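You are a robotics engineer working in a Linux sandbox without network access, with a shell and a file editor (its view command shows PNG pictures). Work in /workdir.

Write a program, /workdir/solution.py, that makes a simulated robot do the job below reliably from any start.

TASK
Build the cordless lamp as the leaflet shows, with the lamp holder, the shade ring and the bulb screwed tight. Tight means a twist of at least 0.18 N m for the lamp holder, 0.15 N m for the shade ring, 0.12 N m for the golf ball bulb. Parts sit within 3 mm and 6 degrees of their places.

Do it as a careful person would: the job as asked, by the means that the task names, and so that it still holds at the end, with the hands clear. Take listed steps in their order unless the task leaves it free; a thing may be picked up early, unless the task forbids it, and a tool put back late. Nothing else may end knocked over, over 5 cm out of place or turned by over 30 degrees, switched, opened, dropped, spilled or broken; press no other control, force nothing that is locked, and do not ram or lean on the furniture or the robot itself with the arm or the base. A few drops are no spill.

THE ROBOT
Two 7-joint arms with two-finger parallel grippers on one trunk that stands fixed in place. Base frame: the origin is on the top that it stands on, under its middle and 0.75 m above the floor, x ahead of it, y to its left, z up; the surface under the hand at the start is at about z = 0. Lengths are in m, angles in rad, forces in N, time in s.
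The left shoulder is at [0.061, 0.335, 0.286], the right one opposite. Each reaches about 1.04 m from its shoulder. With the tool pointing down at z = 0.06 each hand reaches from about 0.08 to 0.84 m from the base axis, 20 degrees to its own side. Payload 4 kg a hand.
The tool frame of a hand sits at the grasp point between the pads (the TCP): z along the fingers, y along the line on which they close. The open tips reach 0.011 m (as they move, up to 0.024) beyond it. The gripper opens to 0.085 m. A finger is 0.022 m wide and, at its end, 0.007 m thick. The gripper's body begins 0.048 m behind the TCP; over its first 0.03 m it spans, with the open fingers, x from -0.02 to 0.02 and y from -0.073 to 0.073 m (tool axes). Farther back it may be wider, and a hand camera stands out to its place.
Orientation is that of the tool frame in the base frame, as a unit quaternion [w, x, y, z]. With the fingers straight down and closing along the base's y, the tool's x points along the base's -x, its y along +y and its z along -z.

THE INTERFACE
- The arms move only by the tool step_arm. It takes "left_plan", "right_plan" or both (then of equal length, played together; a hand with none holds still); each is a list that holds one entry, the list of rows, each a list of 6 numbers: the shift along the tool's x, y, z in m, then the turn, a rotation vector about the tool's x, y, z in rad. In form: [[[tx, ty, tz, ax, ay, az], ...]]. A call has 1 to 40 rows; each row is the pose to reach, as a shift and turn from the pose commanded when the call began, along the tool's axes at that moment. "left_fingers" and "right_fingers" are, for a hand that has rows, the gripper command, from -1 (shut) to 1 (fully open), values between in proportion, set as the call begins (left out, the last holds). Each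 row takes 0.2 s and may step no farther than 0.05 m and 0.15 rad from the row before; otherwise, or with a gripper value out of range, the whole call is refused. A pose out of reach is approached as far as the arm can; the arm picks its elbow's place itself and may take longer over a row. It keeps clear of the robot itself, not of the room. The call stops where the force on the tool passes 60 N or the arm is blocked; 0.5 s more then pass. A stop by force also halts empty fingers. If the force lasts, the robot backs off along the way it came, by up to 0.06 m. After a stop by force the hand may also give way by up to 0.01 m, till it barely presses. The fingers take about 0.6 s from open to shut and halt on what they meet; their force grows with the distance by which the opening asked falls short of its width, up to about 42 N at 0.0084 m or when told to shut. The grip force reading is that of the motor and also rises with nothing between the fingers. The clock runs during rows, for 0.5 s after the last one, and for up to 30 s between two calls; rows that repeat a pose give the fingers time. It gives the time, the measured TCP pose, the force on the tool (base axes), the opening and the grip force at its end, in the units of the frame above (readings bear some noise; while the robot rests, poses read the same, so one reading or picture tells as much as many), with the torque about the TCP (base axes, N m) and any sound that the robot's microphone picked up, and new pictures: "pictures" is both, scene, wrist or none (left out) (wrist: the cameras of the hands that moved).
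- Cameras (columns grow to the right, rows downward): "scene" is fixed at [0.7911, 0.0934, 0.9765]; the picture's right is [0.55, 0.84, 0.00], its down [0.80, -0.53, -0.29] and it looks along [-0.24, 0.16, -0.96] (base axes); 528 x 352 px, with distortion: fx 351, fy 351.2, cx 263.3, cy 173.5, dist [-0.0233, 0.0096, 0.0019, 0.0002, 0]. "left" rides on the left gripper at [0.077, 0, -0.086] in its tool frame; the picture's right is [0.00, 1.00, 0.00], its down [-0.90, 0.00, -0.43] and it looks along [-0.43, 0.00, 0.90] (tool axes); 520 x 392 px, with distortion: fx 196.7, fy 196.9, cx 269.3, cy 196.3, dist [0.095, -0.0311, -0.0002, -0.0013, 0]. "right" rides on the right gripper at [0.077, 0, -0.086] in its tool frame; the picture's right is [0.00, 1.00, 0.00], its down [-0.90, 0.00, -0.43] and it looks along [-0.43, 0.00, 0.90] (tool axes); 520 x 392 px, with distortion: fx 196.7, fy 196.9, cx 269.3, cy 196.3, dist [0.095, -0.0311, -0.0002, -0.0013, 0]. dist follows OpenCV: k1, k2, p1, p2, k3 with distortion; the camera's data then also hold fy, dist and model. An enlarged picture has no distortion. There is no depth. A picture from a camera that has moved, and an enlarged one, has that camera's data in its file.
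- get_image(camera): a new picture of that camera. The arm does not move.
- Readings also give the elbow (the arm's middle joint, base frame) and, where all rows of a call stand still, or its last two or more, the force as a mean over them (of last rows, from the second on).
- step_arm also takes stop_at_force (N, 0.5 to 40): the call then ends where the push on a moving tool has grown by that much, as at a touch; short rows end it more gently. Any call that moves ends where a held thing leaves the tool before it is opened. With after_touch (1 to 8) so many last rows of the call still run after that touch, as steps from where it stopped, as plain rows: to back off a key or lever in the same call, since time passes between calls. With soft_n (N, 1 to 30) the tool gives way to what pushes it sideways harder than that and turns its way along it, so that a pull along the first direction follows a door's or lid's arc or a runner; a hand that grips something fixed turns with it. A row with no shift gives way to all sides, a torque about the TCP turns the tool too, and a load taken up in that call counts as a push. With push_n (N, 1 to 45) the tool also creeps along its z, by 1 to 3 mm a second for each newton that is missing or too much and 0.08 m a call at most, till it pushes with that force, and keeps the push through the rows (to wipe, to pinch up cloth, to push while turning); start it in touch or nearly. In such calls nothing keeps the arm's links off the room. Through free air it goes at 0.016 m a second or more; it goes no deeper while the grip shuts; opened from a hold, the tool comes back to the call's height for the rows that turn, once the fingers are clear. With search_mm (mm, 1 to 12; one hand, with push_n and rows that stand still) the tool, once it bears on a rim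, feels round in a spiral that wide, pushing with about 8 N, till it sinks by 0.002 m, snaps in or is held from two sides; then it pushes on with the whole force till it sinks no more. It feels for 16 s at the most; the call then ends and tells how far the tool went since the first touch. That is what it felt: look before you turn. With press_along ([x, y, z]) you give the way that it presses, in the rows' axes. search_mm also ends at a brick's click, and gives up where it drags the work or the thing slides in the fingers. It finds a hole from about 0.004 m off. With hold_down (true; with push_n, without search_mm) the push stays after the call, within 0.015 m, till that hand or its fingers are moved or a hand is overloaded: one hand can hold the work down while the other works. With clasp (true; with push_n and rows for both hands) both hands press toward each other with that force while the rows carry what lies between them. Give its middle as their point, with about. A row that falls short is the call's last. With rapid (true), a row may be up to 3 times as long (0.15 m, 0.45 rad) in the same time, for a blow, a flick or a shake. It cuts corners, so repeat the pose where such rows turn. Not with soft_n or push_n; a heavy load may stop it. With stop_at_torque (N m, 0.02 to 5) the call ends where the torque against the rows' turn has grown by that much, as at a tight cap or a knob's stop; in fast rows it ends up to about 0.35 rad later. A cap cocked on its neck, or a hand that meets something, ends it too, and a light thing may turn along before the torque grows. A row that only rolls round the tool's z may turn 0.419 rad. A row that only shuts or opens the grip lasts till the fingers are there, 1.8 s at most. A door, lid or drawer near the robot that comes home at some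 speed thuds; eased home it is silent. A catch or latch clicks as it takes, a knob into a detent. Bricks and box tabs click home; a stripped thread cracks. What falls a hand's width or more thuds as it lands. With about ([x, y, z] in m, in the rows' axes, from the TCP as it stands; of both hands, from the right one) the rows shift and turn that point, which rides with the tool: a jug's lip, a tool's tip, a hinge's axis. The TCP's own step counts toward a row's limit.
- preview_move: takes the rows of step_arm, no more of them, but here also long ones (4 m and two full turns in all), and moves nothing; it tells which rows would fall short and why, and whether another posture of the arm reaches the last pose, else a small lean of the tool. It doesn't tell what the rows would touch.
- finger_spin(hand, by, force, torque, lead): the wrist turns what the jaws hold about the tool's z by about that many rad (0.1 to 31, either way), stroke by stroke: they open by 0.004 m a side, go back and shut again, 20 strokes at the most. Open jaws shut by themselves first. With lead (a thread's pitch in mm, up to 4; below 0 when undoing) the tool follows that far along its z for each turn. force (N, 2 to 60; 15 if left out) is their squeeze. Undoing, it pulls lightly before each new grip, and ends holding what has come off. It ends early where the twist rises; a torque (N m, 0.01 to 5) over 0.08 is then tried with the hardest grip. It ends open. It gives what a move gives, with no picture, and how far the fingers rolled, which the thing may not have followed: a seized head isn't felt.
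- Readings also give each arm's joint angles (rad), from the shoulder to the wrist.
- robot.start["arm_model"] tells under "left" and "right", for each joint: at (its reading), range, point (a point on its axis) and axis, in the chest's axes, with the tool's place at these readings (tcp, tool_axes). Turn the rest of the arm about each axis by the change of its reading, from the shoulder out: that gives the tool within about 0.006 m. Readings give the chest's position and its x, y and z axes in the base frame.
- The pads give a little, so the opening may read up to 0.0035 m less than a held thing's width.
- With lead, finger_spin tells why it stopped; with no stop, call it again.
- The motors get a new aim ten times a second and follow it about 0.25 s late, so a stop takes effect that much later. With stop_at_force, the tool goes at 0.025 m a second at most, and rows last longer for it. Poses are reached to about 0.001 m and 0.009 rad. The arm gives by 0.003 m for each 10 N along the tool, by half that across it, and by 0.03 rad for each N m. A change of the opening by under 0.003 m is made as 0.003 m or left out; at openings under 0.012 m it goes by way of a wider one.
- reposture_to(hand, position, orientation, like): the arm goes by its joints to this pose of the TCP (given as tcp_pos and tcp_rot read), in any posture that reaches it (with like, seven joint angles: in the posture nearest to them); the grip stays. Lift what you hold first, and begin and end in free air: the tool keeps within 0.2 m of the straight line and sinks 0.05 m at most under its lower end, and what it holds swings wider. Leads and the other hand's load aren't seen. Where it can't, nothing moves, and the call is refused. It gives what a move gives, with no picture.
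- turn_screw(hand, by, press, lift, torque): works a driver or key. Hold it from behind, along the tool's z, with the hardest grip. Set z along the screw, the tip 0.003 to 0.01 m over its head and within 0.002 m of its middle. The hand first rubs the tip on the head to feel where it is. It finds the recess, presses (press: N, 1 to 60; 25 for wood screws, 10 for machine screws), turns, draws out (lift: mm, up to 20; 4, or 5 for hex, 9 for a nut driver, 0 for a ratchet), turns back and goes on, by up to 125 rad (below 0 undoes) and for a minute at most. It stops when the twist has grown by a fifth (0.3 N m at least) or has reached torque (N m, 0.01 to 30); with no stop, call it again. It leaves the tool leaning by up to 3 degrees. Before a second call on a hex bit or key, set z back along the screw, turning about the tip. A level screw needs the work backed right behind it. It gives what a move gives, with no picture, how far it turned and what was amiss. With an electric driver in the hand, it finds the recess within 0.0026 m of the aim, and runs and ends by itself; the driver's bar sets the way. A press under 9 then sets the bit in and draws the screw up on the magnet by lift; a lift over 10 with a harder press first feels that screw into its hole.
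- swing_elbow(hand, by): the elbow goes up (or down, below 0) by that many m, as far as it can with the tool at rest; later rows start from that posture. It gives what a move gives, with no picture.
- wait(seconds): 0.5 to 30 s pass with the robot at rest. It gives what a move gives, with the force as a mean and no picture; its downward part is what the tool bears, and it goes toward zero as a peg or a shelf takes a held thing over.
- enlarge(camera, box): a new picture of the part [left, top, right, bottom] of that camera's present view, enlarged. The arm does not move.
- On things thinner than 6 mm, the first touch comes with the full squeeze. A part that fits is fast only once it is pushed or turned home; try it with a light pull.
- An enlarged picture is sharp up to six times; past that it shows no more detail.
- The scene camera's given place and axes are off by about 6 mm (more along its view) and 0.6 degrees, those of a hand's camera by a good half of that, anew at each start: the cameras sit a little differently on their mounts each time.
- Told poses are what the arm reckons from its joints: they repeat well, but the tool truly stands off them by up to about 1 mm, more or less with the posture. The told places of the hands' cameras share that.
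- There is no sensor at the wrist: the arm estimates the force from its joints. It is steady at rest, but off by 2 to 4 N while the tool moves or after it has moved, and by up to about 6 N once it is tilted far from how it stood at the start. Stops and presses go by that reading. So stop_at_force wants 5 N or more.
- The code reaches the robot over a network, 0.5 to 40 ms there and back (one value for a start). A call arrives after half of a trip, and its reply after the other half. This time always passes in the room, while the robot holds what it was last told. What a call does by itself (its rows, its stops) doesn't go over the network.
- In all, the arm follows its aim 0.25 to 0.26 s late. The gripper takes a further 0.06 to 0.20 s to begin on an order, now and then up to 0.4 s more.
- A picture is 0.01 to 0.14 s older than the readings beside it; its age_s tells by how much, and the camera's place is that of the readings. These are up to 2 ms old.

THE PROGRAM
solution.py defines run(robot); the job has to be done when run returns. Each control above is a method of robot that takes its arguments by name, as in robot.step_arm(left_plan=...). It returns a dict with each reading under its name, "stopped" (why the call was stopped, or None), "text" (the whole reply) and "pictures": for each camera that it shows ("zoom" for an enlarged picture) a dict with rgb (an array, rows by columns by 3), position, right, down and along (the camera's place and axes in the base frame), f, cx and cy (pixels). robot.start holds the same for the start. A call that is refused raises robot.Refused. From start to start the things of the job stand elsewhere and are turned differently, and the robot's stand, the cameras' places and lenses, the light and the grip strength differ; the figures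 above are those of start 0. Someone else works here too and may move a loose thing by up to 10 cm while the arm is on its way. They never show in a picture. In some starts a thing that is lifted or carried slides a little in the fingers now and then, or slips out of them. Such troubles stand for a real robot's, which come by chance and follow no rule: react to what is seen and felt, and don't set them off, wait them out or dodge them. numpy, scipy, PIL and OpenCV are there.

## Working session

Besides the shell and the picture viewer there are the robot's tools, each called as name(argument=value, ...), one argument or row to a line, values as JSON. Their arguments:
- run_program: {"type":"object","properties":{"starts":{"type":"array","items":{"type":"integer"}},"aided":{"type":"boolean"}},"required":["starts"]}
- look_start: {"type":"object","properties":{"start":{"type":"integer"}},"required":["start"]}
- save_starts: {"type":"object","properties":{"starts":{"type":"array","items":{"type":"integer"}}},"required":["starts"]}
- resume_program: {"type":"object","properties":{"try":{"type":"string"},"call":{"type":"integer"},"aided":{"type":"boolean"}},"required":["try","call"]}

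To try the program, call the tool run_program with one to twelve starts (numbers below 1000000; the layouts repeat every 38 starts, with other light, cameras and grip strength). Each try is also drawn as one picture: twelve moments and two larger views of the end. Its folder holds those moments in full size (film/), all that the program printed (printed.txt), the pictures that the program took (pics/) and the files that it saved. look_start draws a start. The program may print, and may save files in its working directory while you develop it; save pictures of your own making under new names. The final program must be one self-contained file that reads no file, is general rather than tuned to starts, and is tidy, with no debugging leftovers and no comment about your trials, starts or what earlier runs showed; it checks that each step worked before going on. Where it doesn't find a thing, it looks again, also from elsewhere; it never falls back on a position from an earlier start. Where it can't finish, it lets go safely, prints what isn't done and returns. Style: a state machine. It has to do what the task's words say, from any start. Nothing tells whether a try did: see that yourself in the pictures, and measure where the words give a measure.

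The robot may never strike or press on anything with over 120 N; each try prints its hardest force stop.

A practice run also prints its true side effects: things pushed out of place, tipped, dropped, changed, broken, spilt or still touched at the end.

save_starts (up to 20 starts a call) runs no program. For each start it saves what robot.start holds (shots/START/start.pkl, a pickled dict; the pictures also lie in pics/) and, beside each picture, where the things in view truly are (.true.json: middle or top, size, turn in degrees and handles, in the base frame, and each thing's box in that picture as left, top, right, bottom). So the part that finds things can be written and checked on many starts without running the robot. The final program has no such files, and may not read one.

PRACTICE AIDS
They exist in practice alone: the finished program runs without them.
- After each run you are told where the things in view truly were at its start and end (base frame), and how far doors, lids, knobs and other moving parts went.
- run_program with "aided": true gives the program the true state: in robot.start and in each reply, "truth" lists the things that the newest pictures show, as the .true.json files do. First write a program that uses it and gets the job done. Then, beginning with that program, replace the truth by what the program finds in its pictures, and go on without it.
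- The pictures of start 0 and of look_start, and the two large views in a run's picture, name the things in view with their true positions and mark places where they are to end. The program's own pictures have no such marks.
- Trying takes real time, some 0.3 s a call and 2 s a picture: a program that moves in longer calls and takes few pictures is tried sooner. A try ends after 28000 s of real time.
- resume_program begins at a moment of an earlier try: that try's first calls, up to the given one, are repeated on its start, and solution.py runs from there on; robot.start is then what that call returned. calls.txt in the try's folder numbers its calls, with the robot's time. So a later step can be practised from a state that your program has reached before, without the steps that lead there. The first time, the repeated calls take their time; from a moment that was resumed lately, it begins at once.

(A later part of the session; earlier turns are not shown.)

```bash
cd /workdir && cat src/p4.py
```

```text
# ----------------------------------------------------------------- the job

@dataclass(frozen=True)
class Step:
    """One picture of the leaflet. The heights are those of the part's lower end."""
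    kind: Kind
    seat: float          # where it belongs
    meets: float = 0.228  # where it first meets the lamp
    thread: float = 0.0  # how far it is screwed down
    pitch: float = 0.0
    twist: float = 0.0   # N m to tighten it to, well over what the job asks
    tilt: float = math.radians(50)  # of the hand; leaning, it passes the rod

    @property
    def lands(self):
        return self.seat + self.thread


STEPS = (
    Step(COLLAR, 0.020), Step(LARGE_BALL, 0.038), Step(SPACER, 0.090), Step(MEDIUM_BALL, 0.102),
    Step(SPACER, 0.145), Step(SMALL_BALL, 0.157), Step(SLEEVE, 0.191),
    Step(HOLDER, 0.215, 0.228, 0.006, 0.0015, 0.36, 0.0),
    Step(SHADE, 0.217, 0.240, tilt=0.0),
    Step(RING, 0.2527, 0.273, 0.006, 0.002, 0.25, 0.0),
    Step(BULB, 0.257, 0.273, 0.007, 0.0028, 0.22, 0.0))
STROKE = 3.2  # rad that the wrist turns a part with one grip
NIP = 0.25    # and near its seat


class State(Enum):
    PARK = auto()
    FIND_LAMP = auto()
    CALIBRATE = auto()
    SURVEY = auto()
    FIND = auto()
    GRASP = auto()
    SET_DOWN = auto()
    ALIGN = auto()
    LOWER = auto()
    SCREW = auto()
    CHECK = auto()
    RECOVER = auto()
    FINISH = auto()
    GIVE_UP = auto()
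    END = auto()


class Job:
    """The state machine. Each state is the method of its name, and returns the next state."""
    MOST_VISITS = 9  # to one state during one step

    def __init__(self, robot):
        self.robot = robot
        self.arms = [Arm(robot, side) for side in ("left", "right")]
        self.terrain = Terrain()
        self.axis = None      # the foot of the lamp's axis
        self.dot = None       # the touch dot, from the axis
        self.done = 0         # steps that are finished
        self.loose = []       # things on the table
        self.target = None    # the part to take next
        self.held = None      # the part in the hand, in the tool frame
        self.width = 0.0      # by which it is held
        self.doubted = []     # places where a close look belied the first
        self.turned = 0.0     # rad that the part has been screwed on
        self.toppled = False  # whether parts may have fallen over
        self.searching = False
        self.visits = Counter()

    def run(self):
        state = State.PARK
        while state is not State.END:
            self.visits[self.done, state] += 1
            if self.visits[self.done, state] > self.MOST_VISITS:
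                state = State.GIVE_UP
            try:
                state = getattr(self, state.name.lower())()
            except self.robot.Refused as refusal:
                print("Refused:", refusal)
                state = State.END if state in (State.GIVE_UP, State.FINISH) else State.RECOVER

    # What is known

    @property
    def step(self):
        return STEPS[self.done]

    def on_lamp(self, kind, height):
        """A part on the lamp's axis. Its x points away from the touch dot, as a spoke does in the leaflet."""
        return Thing(kind, spun(0.0 if self.dot is None else bearing(-self.dot)).shifted(level(self.axis, height)))

    def lamp(self):
        """The lamp as far as it is built."""
        if self.axis is None:
            return []
        dot = [] if self.dot is None else [posed(TOUCH_DOT, level(self.axis + self.dot, 0.023))]
        return [self.on_lamp(BASE, 0.0), self.on_lamp(ROD, BASE.height), *dot,
                *(self.on_lamp(step.kind, step.seat) for step in STEPS[:self.done])]

    def planner(self, *more, arm=None, but=None):
        """A planner that minds what is known and some more things, but one."""
        arm = arm or self.arm
        tubes = [(*each.chain.shoulder[:2], -1.0, 0.07, 0.36) for each in self.arms]
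        if self.axis is not None:
            tubes += [(*each.pose.p[:2], -1.0, 0.12, 1.0) for each in self.arms if each is not arm]
        tubes += [tube for thing in [*self.lamp(), *self.loose, *more] if thing is not but for tube in columns(thing)]
        return Planner(arm.chain, self.terrain, tubes)

    def likeliest(self, things):
        """The thing among these that is most likely the next part."""
        def belief(thing):
            return thing.score * 0.9 ** sum(span(thing.middle, place) < 0.01 for place in self.doubted)

        return max((thing for thing in things if thing.kind is self.step.kind and belief(thing) > 0.55),
                   key=belief, default=None)

    def carried(self):
        """The held part in the base frame."""
        return Thing(self.held.kind, self.arm.pose @ self.held.pose)

    def present_grip(self):
        return Grip(self.held.pose.inverse, self.width)

    def holding(self):
        return self.held is not None and self.fingers_halted()

    def fingers_halted(self):
        return max(self.width - 0.0042, 0.0003) < self.arm.width < self.width + 0.004

    def placement(self, planner, grip):
        step = self.step
        return planner.placement(self.on_lamp(step.kind, step.lands), grip, step.meets + 0.015 - step.lands)

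    def plan_grasp(self, thing, to_fit=True):
        """A grasp with which the part can be fitted, or one that will do to move it."""
        planner = self.planner(thing) if abs(thing.axis[2]) > 0.7 else self.planner(but=thing)
        if to_fit:
            return planner.grasp(thing, self.step.tilt, lambda grip: self.placement(planner, grip).merit)
        return planner.grasp(thing, angle_between(thing.axis, UP), lambda grip: 0.0)

    # Moving

    def travel(self, goal, arm=None, beside=()):
        """Goes to a pose through free air. True if it got there."""
        arm = arm or self.arm
        if goal is None:
            return False
        shape = hand_shape(round(max(arm.width, 0.0), 3))
        if self.held is not None:
            shape = np.vstack([shape, load_shape(self.held)])
        for _ in range(2):
            if arm.pose.near(goal):
                break
            way = self.planner(*beside, arm=arm).route(arm.pose, arm.q, goal, shape)
            if way is None:
                return False
            arm.aim = arm.pose
            if not arm.follow(way, settle=1) and arm.stopped:
                return False
            arm.straighten()
        return arm.pose.near(goal)

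    def feel_to(self, goal, stride):
        """Goes to a pose, so far each row, unless it touches something. True if it got there."""
        return self.arm.follow([goal], stride, stop_at_force=7)

    def close_on(self, width):
        """Grips something so wide, the bulb more gently. True if it is there."""
        self.width = width
        self.arm.grip(max(width - (0.006 if self.step.kind is BULB else 0.01), 0.0), 4)
        return self.fingers_halted()

    def let_go(self):
        """Opens the fingers a little and draws the hand straight up."""
        self.arm.grip(self.width + (0.02 if self.step.kind is SHADE else 0.008), 3)
        self.held = None
        self.arm.follow([self.arm.aim.shifted(UP * 0.04)], 0.012)

    def rest(self, arm):
        """Folds an arm over its own foot."""
        heading = math.copysign(0.3, arm.chain.shoulder[1])
        place = level(arm.chain.shoulder, 0.45) + 0.2 * turn(UP * heading)[:, 0]
        return self.travel(Pose(place, tool_axes(heading)), arm)

    # Looking

    def view_from_above(self, spot):
        slants = (0.0, 0.15, -0.15, 0.3, -0.3, 0.45, -0.45, 0.6)
        goal = self.planner().viewpoint(self.arm.mount, level(spot, 0.0), 0.48, slants)
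        return self.travel(goal) and self.arm.grip(FULL_OPEN, 1)

    def scan(self, spot, half, aside=0.0):
        """Looks at the table round a spot, and notes what stands there now."""
        if not self.view_from_above(spot + aside):
            return
        view = self.arm.look(level(spot, 0.01), half)
        outside = [thing for thing in self.loose if not view.holds(view.project(thing.cloud()), -3).all()]
        known = self.lamp() + outside
        parts = recognise(view, list(dict.fromkeys(step.kind for step in STEPS[self.done:])), known, self.toppled)
        self.terrain.paint(view, known + parts, sharp=True)
        self.terrain.paint(self.arm.look(), known + parts, sharp=False)
        others = clutter(view, known + parts)
        half_hidden = [thing for thing in self.loose if thing.score and any(overlap(thing, other) for other in others)]
        self.loose = apart([self.grounded(part, view) for part in parts] + outside + half_hidden + others)

    def grounded(self, thing, view):
        """Moves a thing along the line of sight till it rests on the table or the tray."""
        ray = thing.middle - view.frame.p
        drop = self.terrain.height(thing.middle) - thing.cloud()[:, 2].min()
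        return Thing(thing.kind, thing.pose.shifted(ray * drop / ray[2]), thing.score)

    def measure(self, thing, reach, rise=0.0002, lean=0.002):
        """A close look at a thing that should be within reach of its expected place."""
        view = self.arm.look(thing.middle, max(thing.kind.radius, thing.kind.height / 2, 0.014) + reach + 0.008)
        return best_fit([thing], view, reach, rise, lean), view

    def centre_on(self, part):
        """Takes the lamp's axis from a look at a part on it. True if the part is there."""
        seen, _ = self.measure(part, 0.012)
        if seen.score > 0.45:
            self.axis = level(seen.middle, 0.0)
        return seen.score > 0.45

    def find_dot(self):
        """Looks down past the stem for the touch dot, first on the side where it was."""
        for angle in (0.0, 2.1, -2.1):
            base = self.on_lamp(BASE, 0.0)
            if self.view_from_above((base.pose @ spun(angle)).to_base(np.array([-0.09, 0.0, 0.0]))):
                brightness, dot = darkest_dot(self.arm.look(base.middle, BASE.radius + 0.01), base)
                if brightness < 0.65:
                    self.dot = dot
                    return

    def lamp_top(self):
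        """The part of the lamp that the next part is fitted over."""
        for step in STEPS[:self.done]:
            if step.kind is HOLDER:
                return self.on_lamp(HOLDER_TOP, step.seat + HOLDER.height - HOLDER_TOP.height)
        return self.on_lamp(ROD_TIP, BASE.height + ROD.height - ROD_TIP.height)

    def sight(self, heading, tilt):
        """Measures where the lamp's axis is, looking past the held part."""
        axes, ray = tool_axes(heading, tilt), tool_axes(heading, 0.6 * tilt)[:, 2]
        shape = np.vstack([hand_shape(self.width), load_shape(self.held)])
        lowest = ((shape[:, :3] - self.arm.mount.p) @ axes[2] - shape[:, 3]).min()
        height = max(thing.cloud()[:, 2].max() for thing in self.lamp()) + 0.02 - lowest
        for reach in (0.012, 0.05, 0.012):
            mark = self.lamp_top()
            camera = mark.middle + ray * (height - mark.middle[2]) / ray[2]
            if not self.travel(Pose(camera - axes @ self.arm.mount.p, axes)):
                return False
            seen, _ = self.measure(mark, reach)
            if seen.score > 0.5:
                self.axis = level(seen.middle, 0.0)
                if reach < 0.02:
                    return True
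        return False

    def inspect(self):
        """Measures how the part sits in the fingers. False if it isn't there."""
        if not self.holding():
            return False
        kind = self.held.kind
        view = self.arm.look(self.carried().middle, max(kind.radius, kind.height / 2) + 0.012)
        pads = Pose(UP * (tip_reach(self.width) - 0.009), np.eye(3))
        guesses = [Thing(kind, self.arm.pose @ pads @ Pose(np.zeros(3), turn([0.0, angle, 0.0]))
                         @ pads.inverse @ self.held.pose) for angle in (0.0, -0.15, 0.15, -0.35, 0.35)]
        seen = best_fit(guesses, view, 0.008, 0.0012, 0.03, 0.06)
        if kind is SHADE:
            seen = spoked(seen, view)
        if seen.score > 0.35:
            self.held = Thing(kind, self.arm.pose.inverse @ seen.pose, seen.score)
        return True

    # The states

    def park(self):
        if not all(self.rest(arm) for arm in self.arms):
            return State.PARK
        return State.FIND_LAMP

    def find_lamp(self):
        """The lamp stands between the trays; the nearer arm does the work."""
        picture = self.robot.get_image(camera="scene")["pictures"]["scene"]
        scene = View(picture, camera_frame(picture))
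        green = np.argwhere(widen(scene.green, -3))[:, ::-1]
        middle = scene.on_level(green if len(green) else scene.size / 2, 0.0).mean(0)
        for shift in [np.zeros(3)] + [0.3 * way for way in around(6, math.pi / 2)]:
            arm = min(self.arms, key=lambda arm: span(arm.chain.shoulder, middle + shift))
            if arm is not self.arm and not self.rest(self.arm):
                continue
            self.arm = arm
            if self.view_from_above(middle + shift):
                view = arm.look()
                for base in recognise(view, [BASE]):
                    base, close = self.measure(self.grounded(base, view), 0.02, rise=0.01)
                    if base.score > 0.6:
                        self.axis = level(self.grounded(base, close).middle, 0.0)
                        return State.CALIBRATE
        return State.FIND_LAMP

    def calibrate(self):
        """Finds how the hand's camera sits by looking at the lamp from several sides."""
        arm, sightings, dots = self.arm, [], []
        base, tip = self.on_lamp(BASE, 0.0), self.lamp_top()
        outward = bearing(self.axis - arm.chain.shoulder)
        arm.mount_error = spun(0.0)
        for aside, tilt in ((1.9, 0.0), (1.3, 0.87), (0.0, 0.0), (-1.3, 0.87), (-1.9, 0.0)):
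            axes = tool_axes(outward + aside, tilt)
            if not self.travel(Pose(tip.middle + UP * 0.08 - axes[:, 2] * 0.011, axes)):
                continue
            seen, view = self.measure(tip, 0.02)
            if seen.score > 0.45:
                sightings.append((view.frame, seen.at(ROD_TIP.height), tip.at(ROD_TIP.height)[2]))
            if tilt == 0:
                seen, view = self.measure(base, 0.02, rise=0.01)
                if seen.score > 0.6:
                    sightings.append((view.frame, seen.at(0.014), 0.014))
                    dots.append(darkest_dot(view, seen))
        if len(sightings) < 5:
            return State.FIND_LAMP
        arm.mount_error, self.axis, miss = mount_error(sightings)
        if miss > 0.002:
            return State.CALIBRATE
        self.dot = min(dots, key=lambda dot: dot[0])[1] if dots else None
        self.scan(self.axis, 0.19)
        return State.SURVEY

    def survey(self):
        """Looks over the table, piece by piece."""
        while (spot := self.terrain.next_pending(self.searching)) is not None:
            self.scan(spot, 0.19)
            if self.searching and self.likeliest(self.loose):
                break
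        return State.FIND

    def find(self):
        """Looks afresh for the next part where it was last seen, each time from another side."""
        known = self.likeliest(self.loose)
        if known is None:
            if self.visits[self.done, State.SURVEY] > 2:
                return State.GIVE_UP
            self.terrain.pending = self.terrain.within(self.axis, 0.55)
            self.searching = self.toppled = True
            return State.SURVEY
        earlier = self.visits[self.done, State.FIND] - 1
        self.scan(known.middle, 0.15, 0.05 * min(earlier, 1) * turn(UP * 2.4 * earlier)[:, 0])
        self.target = self.likeliest(thing for thing in self.loose if span(thing.middle, known.middle) < 0.05)
        return State.GRASP if self.target else State.FIND

    def grasp(self):
        """Hovers over the part, measures it once more, and takes it."""
        arm, target, kind = self.arm, self.target, self.target.kind
        plan, onward = self.plan_grasp(target), State.ALIGN
        if not plan:
            plan, onward = self.plan_grasp(target, to_fit=False), State.SET_DOWN
        if not plan or not self.travel(plan.pose.shifted(UP * Planner.HOVER)):
            return State.FIND
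        arm.grip(plan.opening, 2)
        upright = target.axis[2] > 0.98 and kind not in BALLS
        seen, _ = self.measure(posed(kind, target.middle) if upright else target, 0.01, 0.0004,
                               0.003 if upright else 0.1)
        if seen.score < 0.45 or span(seen.middle, target.middle) > 0.007:
            self.doubted.append(target.middle)
            self.toppled = True
            return State.FIND
        correction = swing(target.axis, seen.axis)
        pose = Pose(seen.middle + correction @ (plan.pose.p - target.middle), correction @ plan.pose.R)
        arm.aim = arm.pose
        if not (arm.follow([pose.shifted(UP * Planner.HOVER)]) and self.feel_to(pose.shifted(UP * 0.01), 0.005)
                and self.feel_to(pose, 0.0025)):
            arm.follow([pose.shifted(UP * Planner.HOVER)], 0.012)
            return State.FIND
        if kind.two_way and seen.axis @ arm.pose.R[:, 2] > 0:
            seen = posed(kind, seen.middle, -seen.axis)
        if not self.close_on(plan.width):
            self.let_go()
            return State.FIND
        self.held = Thing(kind, arm.pose.inverse @ seen.pose)
        self.loose = [thing for thing in self.loose if thing is not target]
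        arm.follow([arm.aim.shifted(UP * 0.035)], 0.007, settle=1)
        return onward if self.inspect() else State.RECOVER

    def put_down(self, suits):
        """Puts the held part on a free spot of the table where it suits."""
        kind, planner = self.held.kind, self.planner()
        axes = [UP] * (kind is not BULB) + around(8, math.pi / 2) * (kind is not SHADE)
        for spot, axis in sorted(product(planner.free_spots(kind, self.arm.pose.p)[:20:2], axes),
                                 key=lambda choice: choice[1][2] < 0.5):
            thing = resting(kind, spot, axis)
            plan = planner.placement(thing, self.present_grip(), planner.HOVER)
            if plan and suits(thing) and self.travel(plan.pose.shifted(UP * 0.02)):
                self.feel_to(plan.pose.shifted(UP * -0.002), 0.0015)
                self.let_go()
                thing.score = 1.0
                self.loose.append(thing)
                return True
            if not self.holding():
                break
        return False

    def set_down(self):
        """Moves a part that can't be fitted from this grip to where it can be taken anew."""
        if self.put_down(self.plan_grasp):
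            return State.FIND
        return State.GIVE_UP if self.holding() else State.RECOVER

    def align(self):
        """Brings the part over the lamp, with its axis on the lamp's."""
        arm, step = self.arm, self.step
        plan = self.placement(self.planner(), self.present_grip())
        if not plan:
            return State.SET_DOWN
        tilt = math.asin(plan.pose.R[2, 0])
        if not (self.sight(bearing(plan.pose.R[:, 0]), max(tilt, 0.0))
                and self.travel(self.coaxial(plan.pose, step.meets + 0.015))):
            return State.ALIGN if self.holding() else State.RECOVER
        for _ in range(3):
            if not self.inspect():
                return State.RECOVER
            goal = self.coaxial(arm.pose, step.meets + 0.008)
            settled = span(goal.p, arm.pose.p) < 0.002 and angle_between(self.carried().axis, UP) < 0.04
            arm.aim = arm.pose
            arm.follow([goal], 0.005, settle=1)
            if settled:
                break
        return State.LOWER

    def coaxial(self, pose, height):
        """The tool pose next to this one that holds the part upright at a height on the lamp's axis."""
        axes = swing(pose.R @ self.held.axis, UP) @ pose.R
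        return Pose(level(self.axis, height) - axes @ self.held.pose.p, axes)

    def lower(self):
        """Threads the part on and takes it down till it rests."""
        arm, step = self.arm, self.step
        start = arm.aim

        def at(height, aside=0.0):
            return start.shifted(aside + UP * (height - step.meets - 0.008))

        def height():
            return self.carried().pose.p[2]

        entered = max(step.meets - 0.008, step.lands + 0.002)
        for aside in [np.zeros(3)] + [0.0015 * way for way in around(6, math.pi / 2)]:
            arm.follow([at(step.meets + 0.004, aside)], 0.004)
            if self.feel_to(at(entered, aside), 0.0015) or not self.holding():
                break
            arm.follow([at(step.meets + 0.004, aside)], 0.004)
        else:
            return State.ALIGN
        for _ in range(4):
            if not self.holding() or height() < step.lands + 0.006:
                break
            self.feel_to(at(step.lands + 0.004, aside / 2), 0.005)
        if not self.holding():
            return State.RECOVER
        self.feel_to(at(step.lands - 0.003, aside / 2), 0.001)
        if height() > step.lands + 0.004:
            arm.follow([at(step.meets + 0.015)], 0.01)
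            return State.ALIGN
        self.let_go()
        self.turned = 0.0
        return State.SCREW if step.thread else State.CHECK

    def screw(self):
        """Turns the part on in long strokes, and near its seat in short ones till it is tight."""
        arm, step, kind = self.arm, self.step, self.step.kind
        full = 2 * math.pi * step.thread / step.pitch

        def height(turned):
            return step.lands - step.thread * min(turned / full, 1.0)

        grip = spun(bearing(self.axis - arm.chain.shoulder) + STROKE / 2) @ next(grips(kind, 0.0)).pose
        part = self.on_lamp(kind, height(self.turned))
        if not self.travel((part.pose @ grip).shifted(UP * 0.05), beside=[part]):
            return State.SCREW
        arm.grip(kind.width + 0.012, 2)
        if not self.centre_on(part):
            return State.CHECK
        pose = self.on_lamp(kind, height(self.turned)).pose @ grip
        arm.aim = arm.pose
        going = arm.follow([pose.shifted(UP * 0.05)]) and self.feel_to(pose, 0.004)
        wrist, twist, nips = 0.0, 0.0, 0
        while going and twist < step.twist and nips < 10 and self.turned < 2 * full:
            free = full - NIP - self.turned
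            angle = NIP if nips or -6 * NIP < free < NIP else min(free, STROKE) if free > 0 else 4 * NIP
            if wrist + angle > STROKE + NIP:
                arm.roll(-wrist, 0.4)
                wrist = 0.0
            going = self.close_on(kind.width)
            if going:
                twist = self.stroke(angle, height(self.turned) - height(self.turned + angle), 0.001 * min(nips, 3))
                wrist, self.turned = wrist + angle, self.turned + angle
                nips = nips + 1 if twist > 0.1 else 0
        self.let_go()
        self.centre_on(self.on_lamp(kind, step.seat))
        return State.CHECK if twist >= step.twist else State.SCREW

    def stroke(self, angle, sink, push):
        """One turn of the wrist. Gives the twist at its end: what falls away as the fingers open.

        The push keeps the base from turning on the table.
        """
        arm = self.arm
        arm.roll(angle, 0.4 if angle > 2 * NIP else 0.1, sink + push)
        loaded = arm.moment[2]
        arm.grip(self.width + 0.008, 3)
        twist = loaded - arm.moment[2]
        if push:
            arm.follow([arm.aim.shifted(UP * push)])
        return twist

    def check(self):
        """Looks whether the part is at its place: seen at a slant, a wrong height shows as a shift."""
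        step = self.step
        part = self.on_lamp(step.kind, step.seat)
        for slants in ((0.6, 0.45), (-0.45, -0.3), (0.3, 0.15)):
            distance = max(0.26, 0.4 - step.seat)
            if self.travel(self.planner(part).viewpoint(self.arm.mount, part.middle, distance, slants), beside=[part]):
                seen, _ = self.measure(part, 0.008)
                if seen.score > 0.35 and span(seen.middle, self.axis) < 0.0035:
                    self.done += 1
                    self.doubted, self.toppled = [], False
                    if step.kind is HOLDER:
                        self.find_dot()
                    return State.FIND if self.done < len(STEPS) else State.FINISH
        self.toppled = True
        return State.FIND

    def recover(self):
        """After a part has left the fingers: it is either on the lamp or somewhere on the table."""
        if self.axis is None:
            return State.PARK
        if self.holding():
            return State.ALIGN
        lost_at = self.carried().middle if self.held else self.arm.pose.p
        self.let_go()
        self.toppled = True
        if span(lost_at, self.axis) < 0.02:
            return State.SCREW if self.step.thread else State.CHECK
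        self.scan(lost_at, 0.19)
        return State.FIND

    def finish(self):
        self.rest(self.arm)
        print("The lamp is built.")
        return State.END

    def give_up(self):
        print("Not done:", ", ".join(step.kind.name for step in STEPS[self.done:]))
        if self.holding():
            self.put_down(lambda thing: True)
        self.rest(self.arm)
        return State.END


def run(robot):
    Job(robot).run()
```

```bash
cd /workdir && cat src/p0.py src/p1.py
```

```text
import math
from collections import Counter
from dataclasses import dataclass
from enum import Enum, auto
from functools import cached_property, lru_cache
from itertools import product

import cv2
import numpy as np
from scipy.optimize import least_squares
from scipy.spatial.transform import Rotation

UP = np.array([0.0, 0.0, 1.0])
FULL_OPEN = 0.085


# ---------------------------------------------------------------- geometry

def turn(vector):
    """Rotation matrix of a rotation vector."""
    return cv2.Rodrigues(np.asarray(vector, float))[0]


def rotvec(matrix):
    return Rotation.from_matrix(matrix).as_rotvec()


def unit(vector):
    vector = np.asarray(vector, float)
    return vector / np.maximum(np.linalg.norm(vector, axis=-1, keepdims=True), 1e-12)


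def angle_between(a, b):
    return math.acos(np.clip(unit(a) @ unit(b), -1.0, 1.0))


def swing(a, b):
    """The smallest rotation that takes direction a to direction b."""
    normal = np.cross(a, b)
    if np.linalg.norm(normal) < 1e-9:
        normal = np.cross(a, [0.6, 0.8, 0.0])
    return turn(unit(normal) * angle_between(a, b))


def bearing(vector):
    return math.atan2(vector[1], vector[0])


def wrap(angle):
    return (angle + math.pi) % (2 * math.pi) - math.pi


def tool_axes(heading, tilt=0.0):
    """Fingers down, then leaned by tilt toward heading, with the camera on that side."""
    return turn(UP * heading) @ turn([0.0, -tilt, 0.0]) @ np.diag([1.0, -1.0, -1.0])


@dataclass(frozen=True)
class Pose:
    """A frame in the base frame: origin p and axes R."""
    p: np.ndarray
    R: np.ndarray

    def __matmul__(self, inner):
        return Pose(self.to_base(inner.p), self.R @ inner.R)

    @property
    def inverse(self):
        return Pose(-self.p @ self.R, self.R.T)

    def shifted(self, by):
        return Pose(self.p + by, self.R)

    def to_base(self, points):
        return points @ self.R.T + self.p

    def to_local(self, points):
        return (points - self.p) @ self.R

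    def near(self, other):
        return np.linalg.norm(self.p - other.p) < 0.005 and np.linalg.norm(rotvec(self.R.T @ other.R)) < 0.05

    def toward(self, other, share):
        return Pose(self.p + share * (other.p - self.p),
                    self.R @ turn(share * rotvec(self.R.T @ other.R)))


def spun(angle):
    """A turn about z, as a frame."""
    return Pose(np.zeros(3), turn(UP * angle))


def level(point, height):
    """The point at this height over another."""
    return np.array([point[0], point[1], height])


def span(a, b):
    """Distance of two points as seen from above."""
    return math.hypot(a[0] - b[0], a[1] - b[1])


# -------------------------------------------------------------------- arms

class Chain:
    """Kinematics of one arm, for many postures at once."""

    def __init__(self, start, side):
        model = start["arm_model"][side]
        chest = Pose(np.array(start["chest position"]), np.array(start["chest axes"]).T)
        self.zero = np.array(model["at"])
        self.limits = np.array(model["range"])
        self.limits[3, 0] = 0.25  # a nearly straight elbow leaves no reach to spare
        self.points = chest.to_base(np.array(model["point"]))
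        self.axes = unit(np.array(model["axis"]) @ chest.R.T)
        self.skew = np.cross(np.eye(3), self.axes[:, None, :])
        self.tool = Pose(chest.to_base(np.array(model["tcp"])), chest.R @ np.array(model["tool_axes"]).T)
        self.shoulder, elbow, wrist = self.points[[1, 3, 5]]
        self.upper = np.linalg.norm(elbow - self.shoulder)
        self.fore = np.linalg.norm(wrist - elbow)
        self.hand = np.linalg.norm(self.tool.p - wrist)
        bent = self.forward(np.array([[0.0, 1.0, 0.0, 1.0, 0.0, 1.0, 0.0]]))
        self.zero_heading = bearing(bent[0][0] - self.shoulder)

    def forward(self, q):
        """Tool positions, tool axes, joint points and joint axes."""
        change = (q - self.zero)[:, :, None, None]
        turns = np.eye(3) + np.sin(change) * self.skew + (1 - np.cos(change)) * (self.skew @ self.skew)
        R, t = np.tile(np.eye(3), (len(q), 1, 1)), np.zeros((len(q), 3))
        points, axes = [], []
        for i, (point, axis) in enumerate(zip(self.points, self.axes)):
            points.append(R @ point + t)
            axes.append(R @ axis)
            R = R @ turns[:, i]
            t = points[-1] - R @ point
        return R @ self.tool.p + t, R @ self.tool.R, np.stack(points, 1), np.stack(axes, 1)

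    def refine(self, q, p, R, steps, pull):
        """Damped Newton steps toward tool poses; spare freedom eases the twisting joints."""
        for _ in range(steps):
            at, axes_at, points, axes = self.forward(q)
            error = np.hstack([p - at, 0.3 * rotvec(R @ axes_at.transpose(0, 2, 1))])
            J = np.concatenate([np.cross(axes, at[:, None] - points), 0.3 * axes], 2).transpose(0, 2, 1)
            inverse = J.transpose(0, 2, 1) @ np.linalg.inv(J @ J.transpose(0, 2, 1) + 1e-5 * np.eye(6))
            ease = -pull * q * [0, 0, 1.0, 0, 0.1, 0, 0]
            step = (inverse @ (error[..., None] - J @ ease[..., None]))[..., 0] + ease
            q = q + step * np.minimum(1.0, 0.4 / np.maximum(abs(step).max(1, keepdims=True), 1e-9))
        at, axes_at = self.forward(q)[:2]
        miss = np.linalg.norm(p - at, axis=1) + 0.3 * np.linalg.norm(rotvec(R @ axes_at.transpose(0, 2, 1)), axis=1)
        return q, miss

    def margin(self, q):
        """Distance from the nearest joint limit."""
        return np.minimum(q - self.limits[:, 0], self.limits[:, 1] - q).min(-1)

    def solve(self, poses):
        """Elbow-up postures for tool poses, and their margins (negative: out of reach)."""
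        p, R = np.array([pose.p for pose in poses]), np.array([pose.R for pose in poses])
        wrist = p - self.hand * R[:, :, 2] - self.shoulder
        reach = np.linalg.norm(wrist, axis=1)
        heading = np.arctan2(wrist[:, 1], wrist[:, 0])
        outward = np.stack([np.cos(heading), np.sin(heading), 0 * heading], 1)
        cosine = (reach ** 2 - self.upper ** 2 - self.fore ** 2) / (2 * self.upper * self.fore)
        q = np.zeros((len(p), 7))
        q[:, 0] = wrap(heading - self.zero_heading) * self.axes[0, 2]
        q[:, 3] = np.arccos(np.clip(cosine, -0.9, 0.99))
        q[:, 1] = np.arccos(wrist[:, 2] / reach) - np.arctan2(
            self.fore * np.sin(q[:, 3]), self.upper + self.fore * np.cos(q[:, 3]))
        q[:, 5] = math.pi - np.arctan2((R[:, :, 2] * outward).sum(1), -R[:, 2, 2]) - q[:, 1] - q[:, 3]
        _, straight, _, axes = self.forward(q)
        rolled = straight.transpose(0, 2, 1) @ R
        q[:, 6] = np.arctan2(rolled[:, 1, 0] - rolled[:, 0, 1], rolled[:, 0, 0] + rolled[:, 1, 1]) \
            * np.sign((axes[:, 6] * straight[:, :, 2]).sum(1))
        q, _ = self.refine(q, p, R, 14, 0.4)
        q, miss = self.refine(q, p, R, 3, 0.0)
        q = wrap(q)
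        return q, np.where(miss < 0.001, self.margin(q), -1.0)


class Arm:
    """One arm: keeps the last readings and the commanded pose, and turns poses into rows."""

    def __init__(self, robot, side):
        self.robot, self.side = robot, side
        self.chain = Chain(robot.start, side)
        self.read(robot.start)
        self.aim = self.pose
        picture = robot.start["pictures"][side]
        self.lens = View(picture, camera_frame(picture))
        self.mount = self.pose.inverse @ self.lens.frame
        self.mount_error = spun(0.0)

    def read(self, reply):
        side = self.side
        w, x, y, z = reply[side + "_tcp_rot"]
        self.pose = Pose(np.array(reply[side + "_tcp_pos"]), Rotation.from_quat([x, y, z, w]).as_matrix())
        self.q = np.array(reply[side + "_joint angles"])
        self.width = reply[side + "_grip_width"]
        self.squeeze = reply[side + "_grasp_force"]
        self.force = np.array(reply[side + "_contact_force"])
        self.moment = np.array(reply[side + "_moment"])
        self.text = reply["text"]
        self.stopped = reply["stopped"]

    def step(self, poses, width=None, **options):
        """One call through the given poses, a row each. True if it ran to its end."""
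        rows = [[*map(float, self.aim.to_local(pose.p)), *map(float, rotvec(self.aim.R.T @ pose.R))]
                for pose in poses]
        return self.send(rows, poses[-1], width, **options)

    def send(self, rows, end, width=None, **options):
        options[self.side + "_plan"] = [rows]
        if width is not None:
            options[self.side + "_fingers"] = float(np.clip(2 * width / FULL_OPEN - 1, -1, 1))
        self.read(self.robot.step_arm(pictures="none", **options))
        done = not self.stopped and "out of reach" not in self.text
        self.aim = end if done else self.pose
        return done

    def follow(self, poses, stride=0.045, settle=0, **options):
        """Goes through the poses on straight legs. True if it got there."""
        rows, last = [], self.aim
        for pose in poses:
            count = max(np.linalg.norm(pose.p - last.p) / stride,
                        np.linalg.norm(rotvec(last.R.T @ pose.R)) / 0.14)
            count = max(1, math.ceil(count - 1e-6))
            rows += [last.toward(pose, (i + 1) / count) for i in range(count)]
            last = pose
        rows += [last] * settle
        while rows:
            count = 1
            while count < min(len(rows), 40) and np.linalg.norm(rotvec(self.aim.R.T @ rows[count].R)) < 2.8:
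                count += 1
            if not self.step(rows[:count], **options):
                return False
            rows = rows[count:]
        return True

    def grip(self, width, rows=3):
        return self.step([self.aim] * rows, width)

    def straighten(self):
        """Brings the elbow back up if it has drifted aside."""
        q, margin = self.chain.solve([self.pose])
        elbows = self.chain.forward(np.vstack([q, self.q]))[2][:, 3]
        if margin[0] > 0 and np.linalg.norm(elbows[0] - elbows[1]) > 0.1:
            self.read(self.robot.swing_elbow(hand=self.side, by=0.3))
            self.aim = self.pose

    def roll(self, angle, stride, advance=0.0):
        """Turns the tool about its z while it advances along it. True if it ran to its end."""
        count = math.ceil(abs(angle) / stride)
        rows = [[0.0, 0.0, float(advance * share), 0.0, 0.0, float(angle * share)]
                for share in np.arange(1, count + 1) / count]
        return self.send(rows, self.aim @ Pose(UP * advance, turn(UP * angle)))

    def look(self, point=None, half=0.0):
        """A picture of the hand's camera; with a point, enlarged to show so much round it."""
        if point is None:
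            picture = self.robot.get_image(camera=self.side)["pictures"][self.side]
        else:
            lens = self.lens
            point = lens.frame.to_base((self.pose @ self.mount @ self.mount_error).to_local(point))
            extent = np.clip(half / lens.pixel_size(point) / lens.size[1], 1 / 12, 0.49) * lens.size
            middle = np.clip(lens.project(point), extent, lens.size - extent)
            box = np.r_[middle - extent, middle + extent].round().astype(int).tolist()
            picture = self.robot.enlarge(camera=self.side, box=box)["pictures"]["zoom"]
        told = camera_frame(picture)
        self.pose = told @ self.mount.inverse
        return View(picture, told @ self.mount_error)
```

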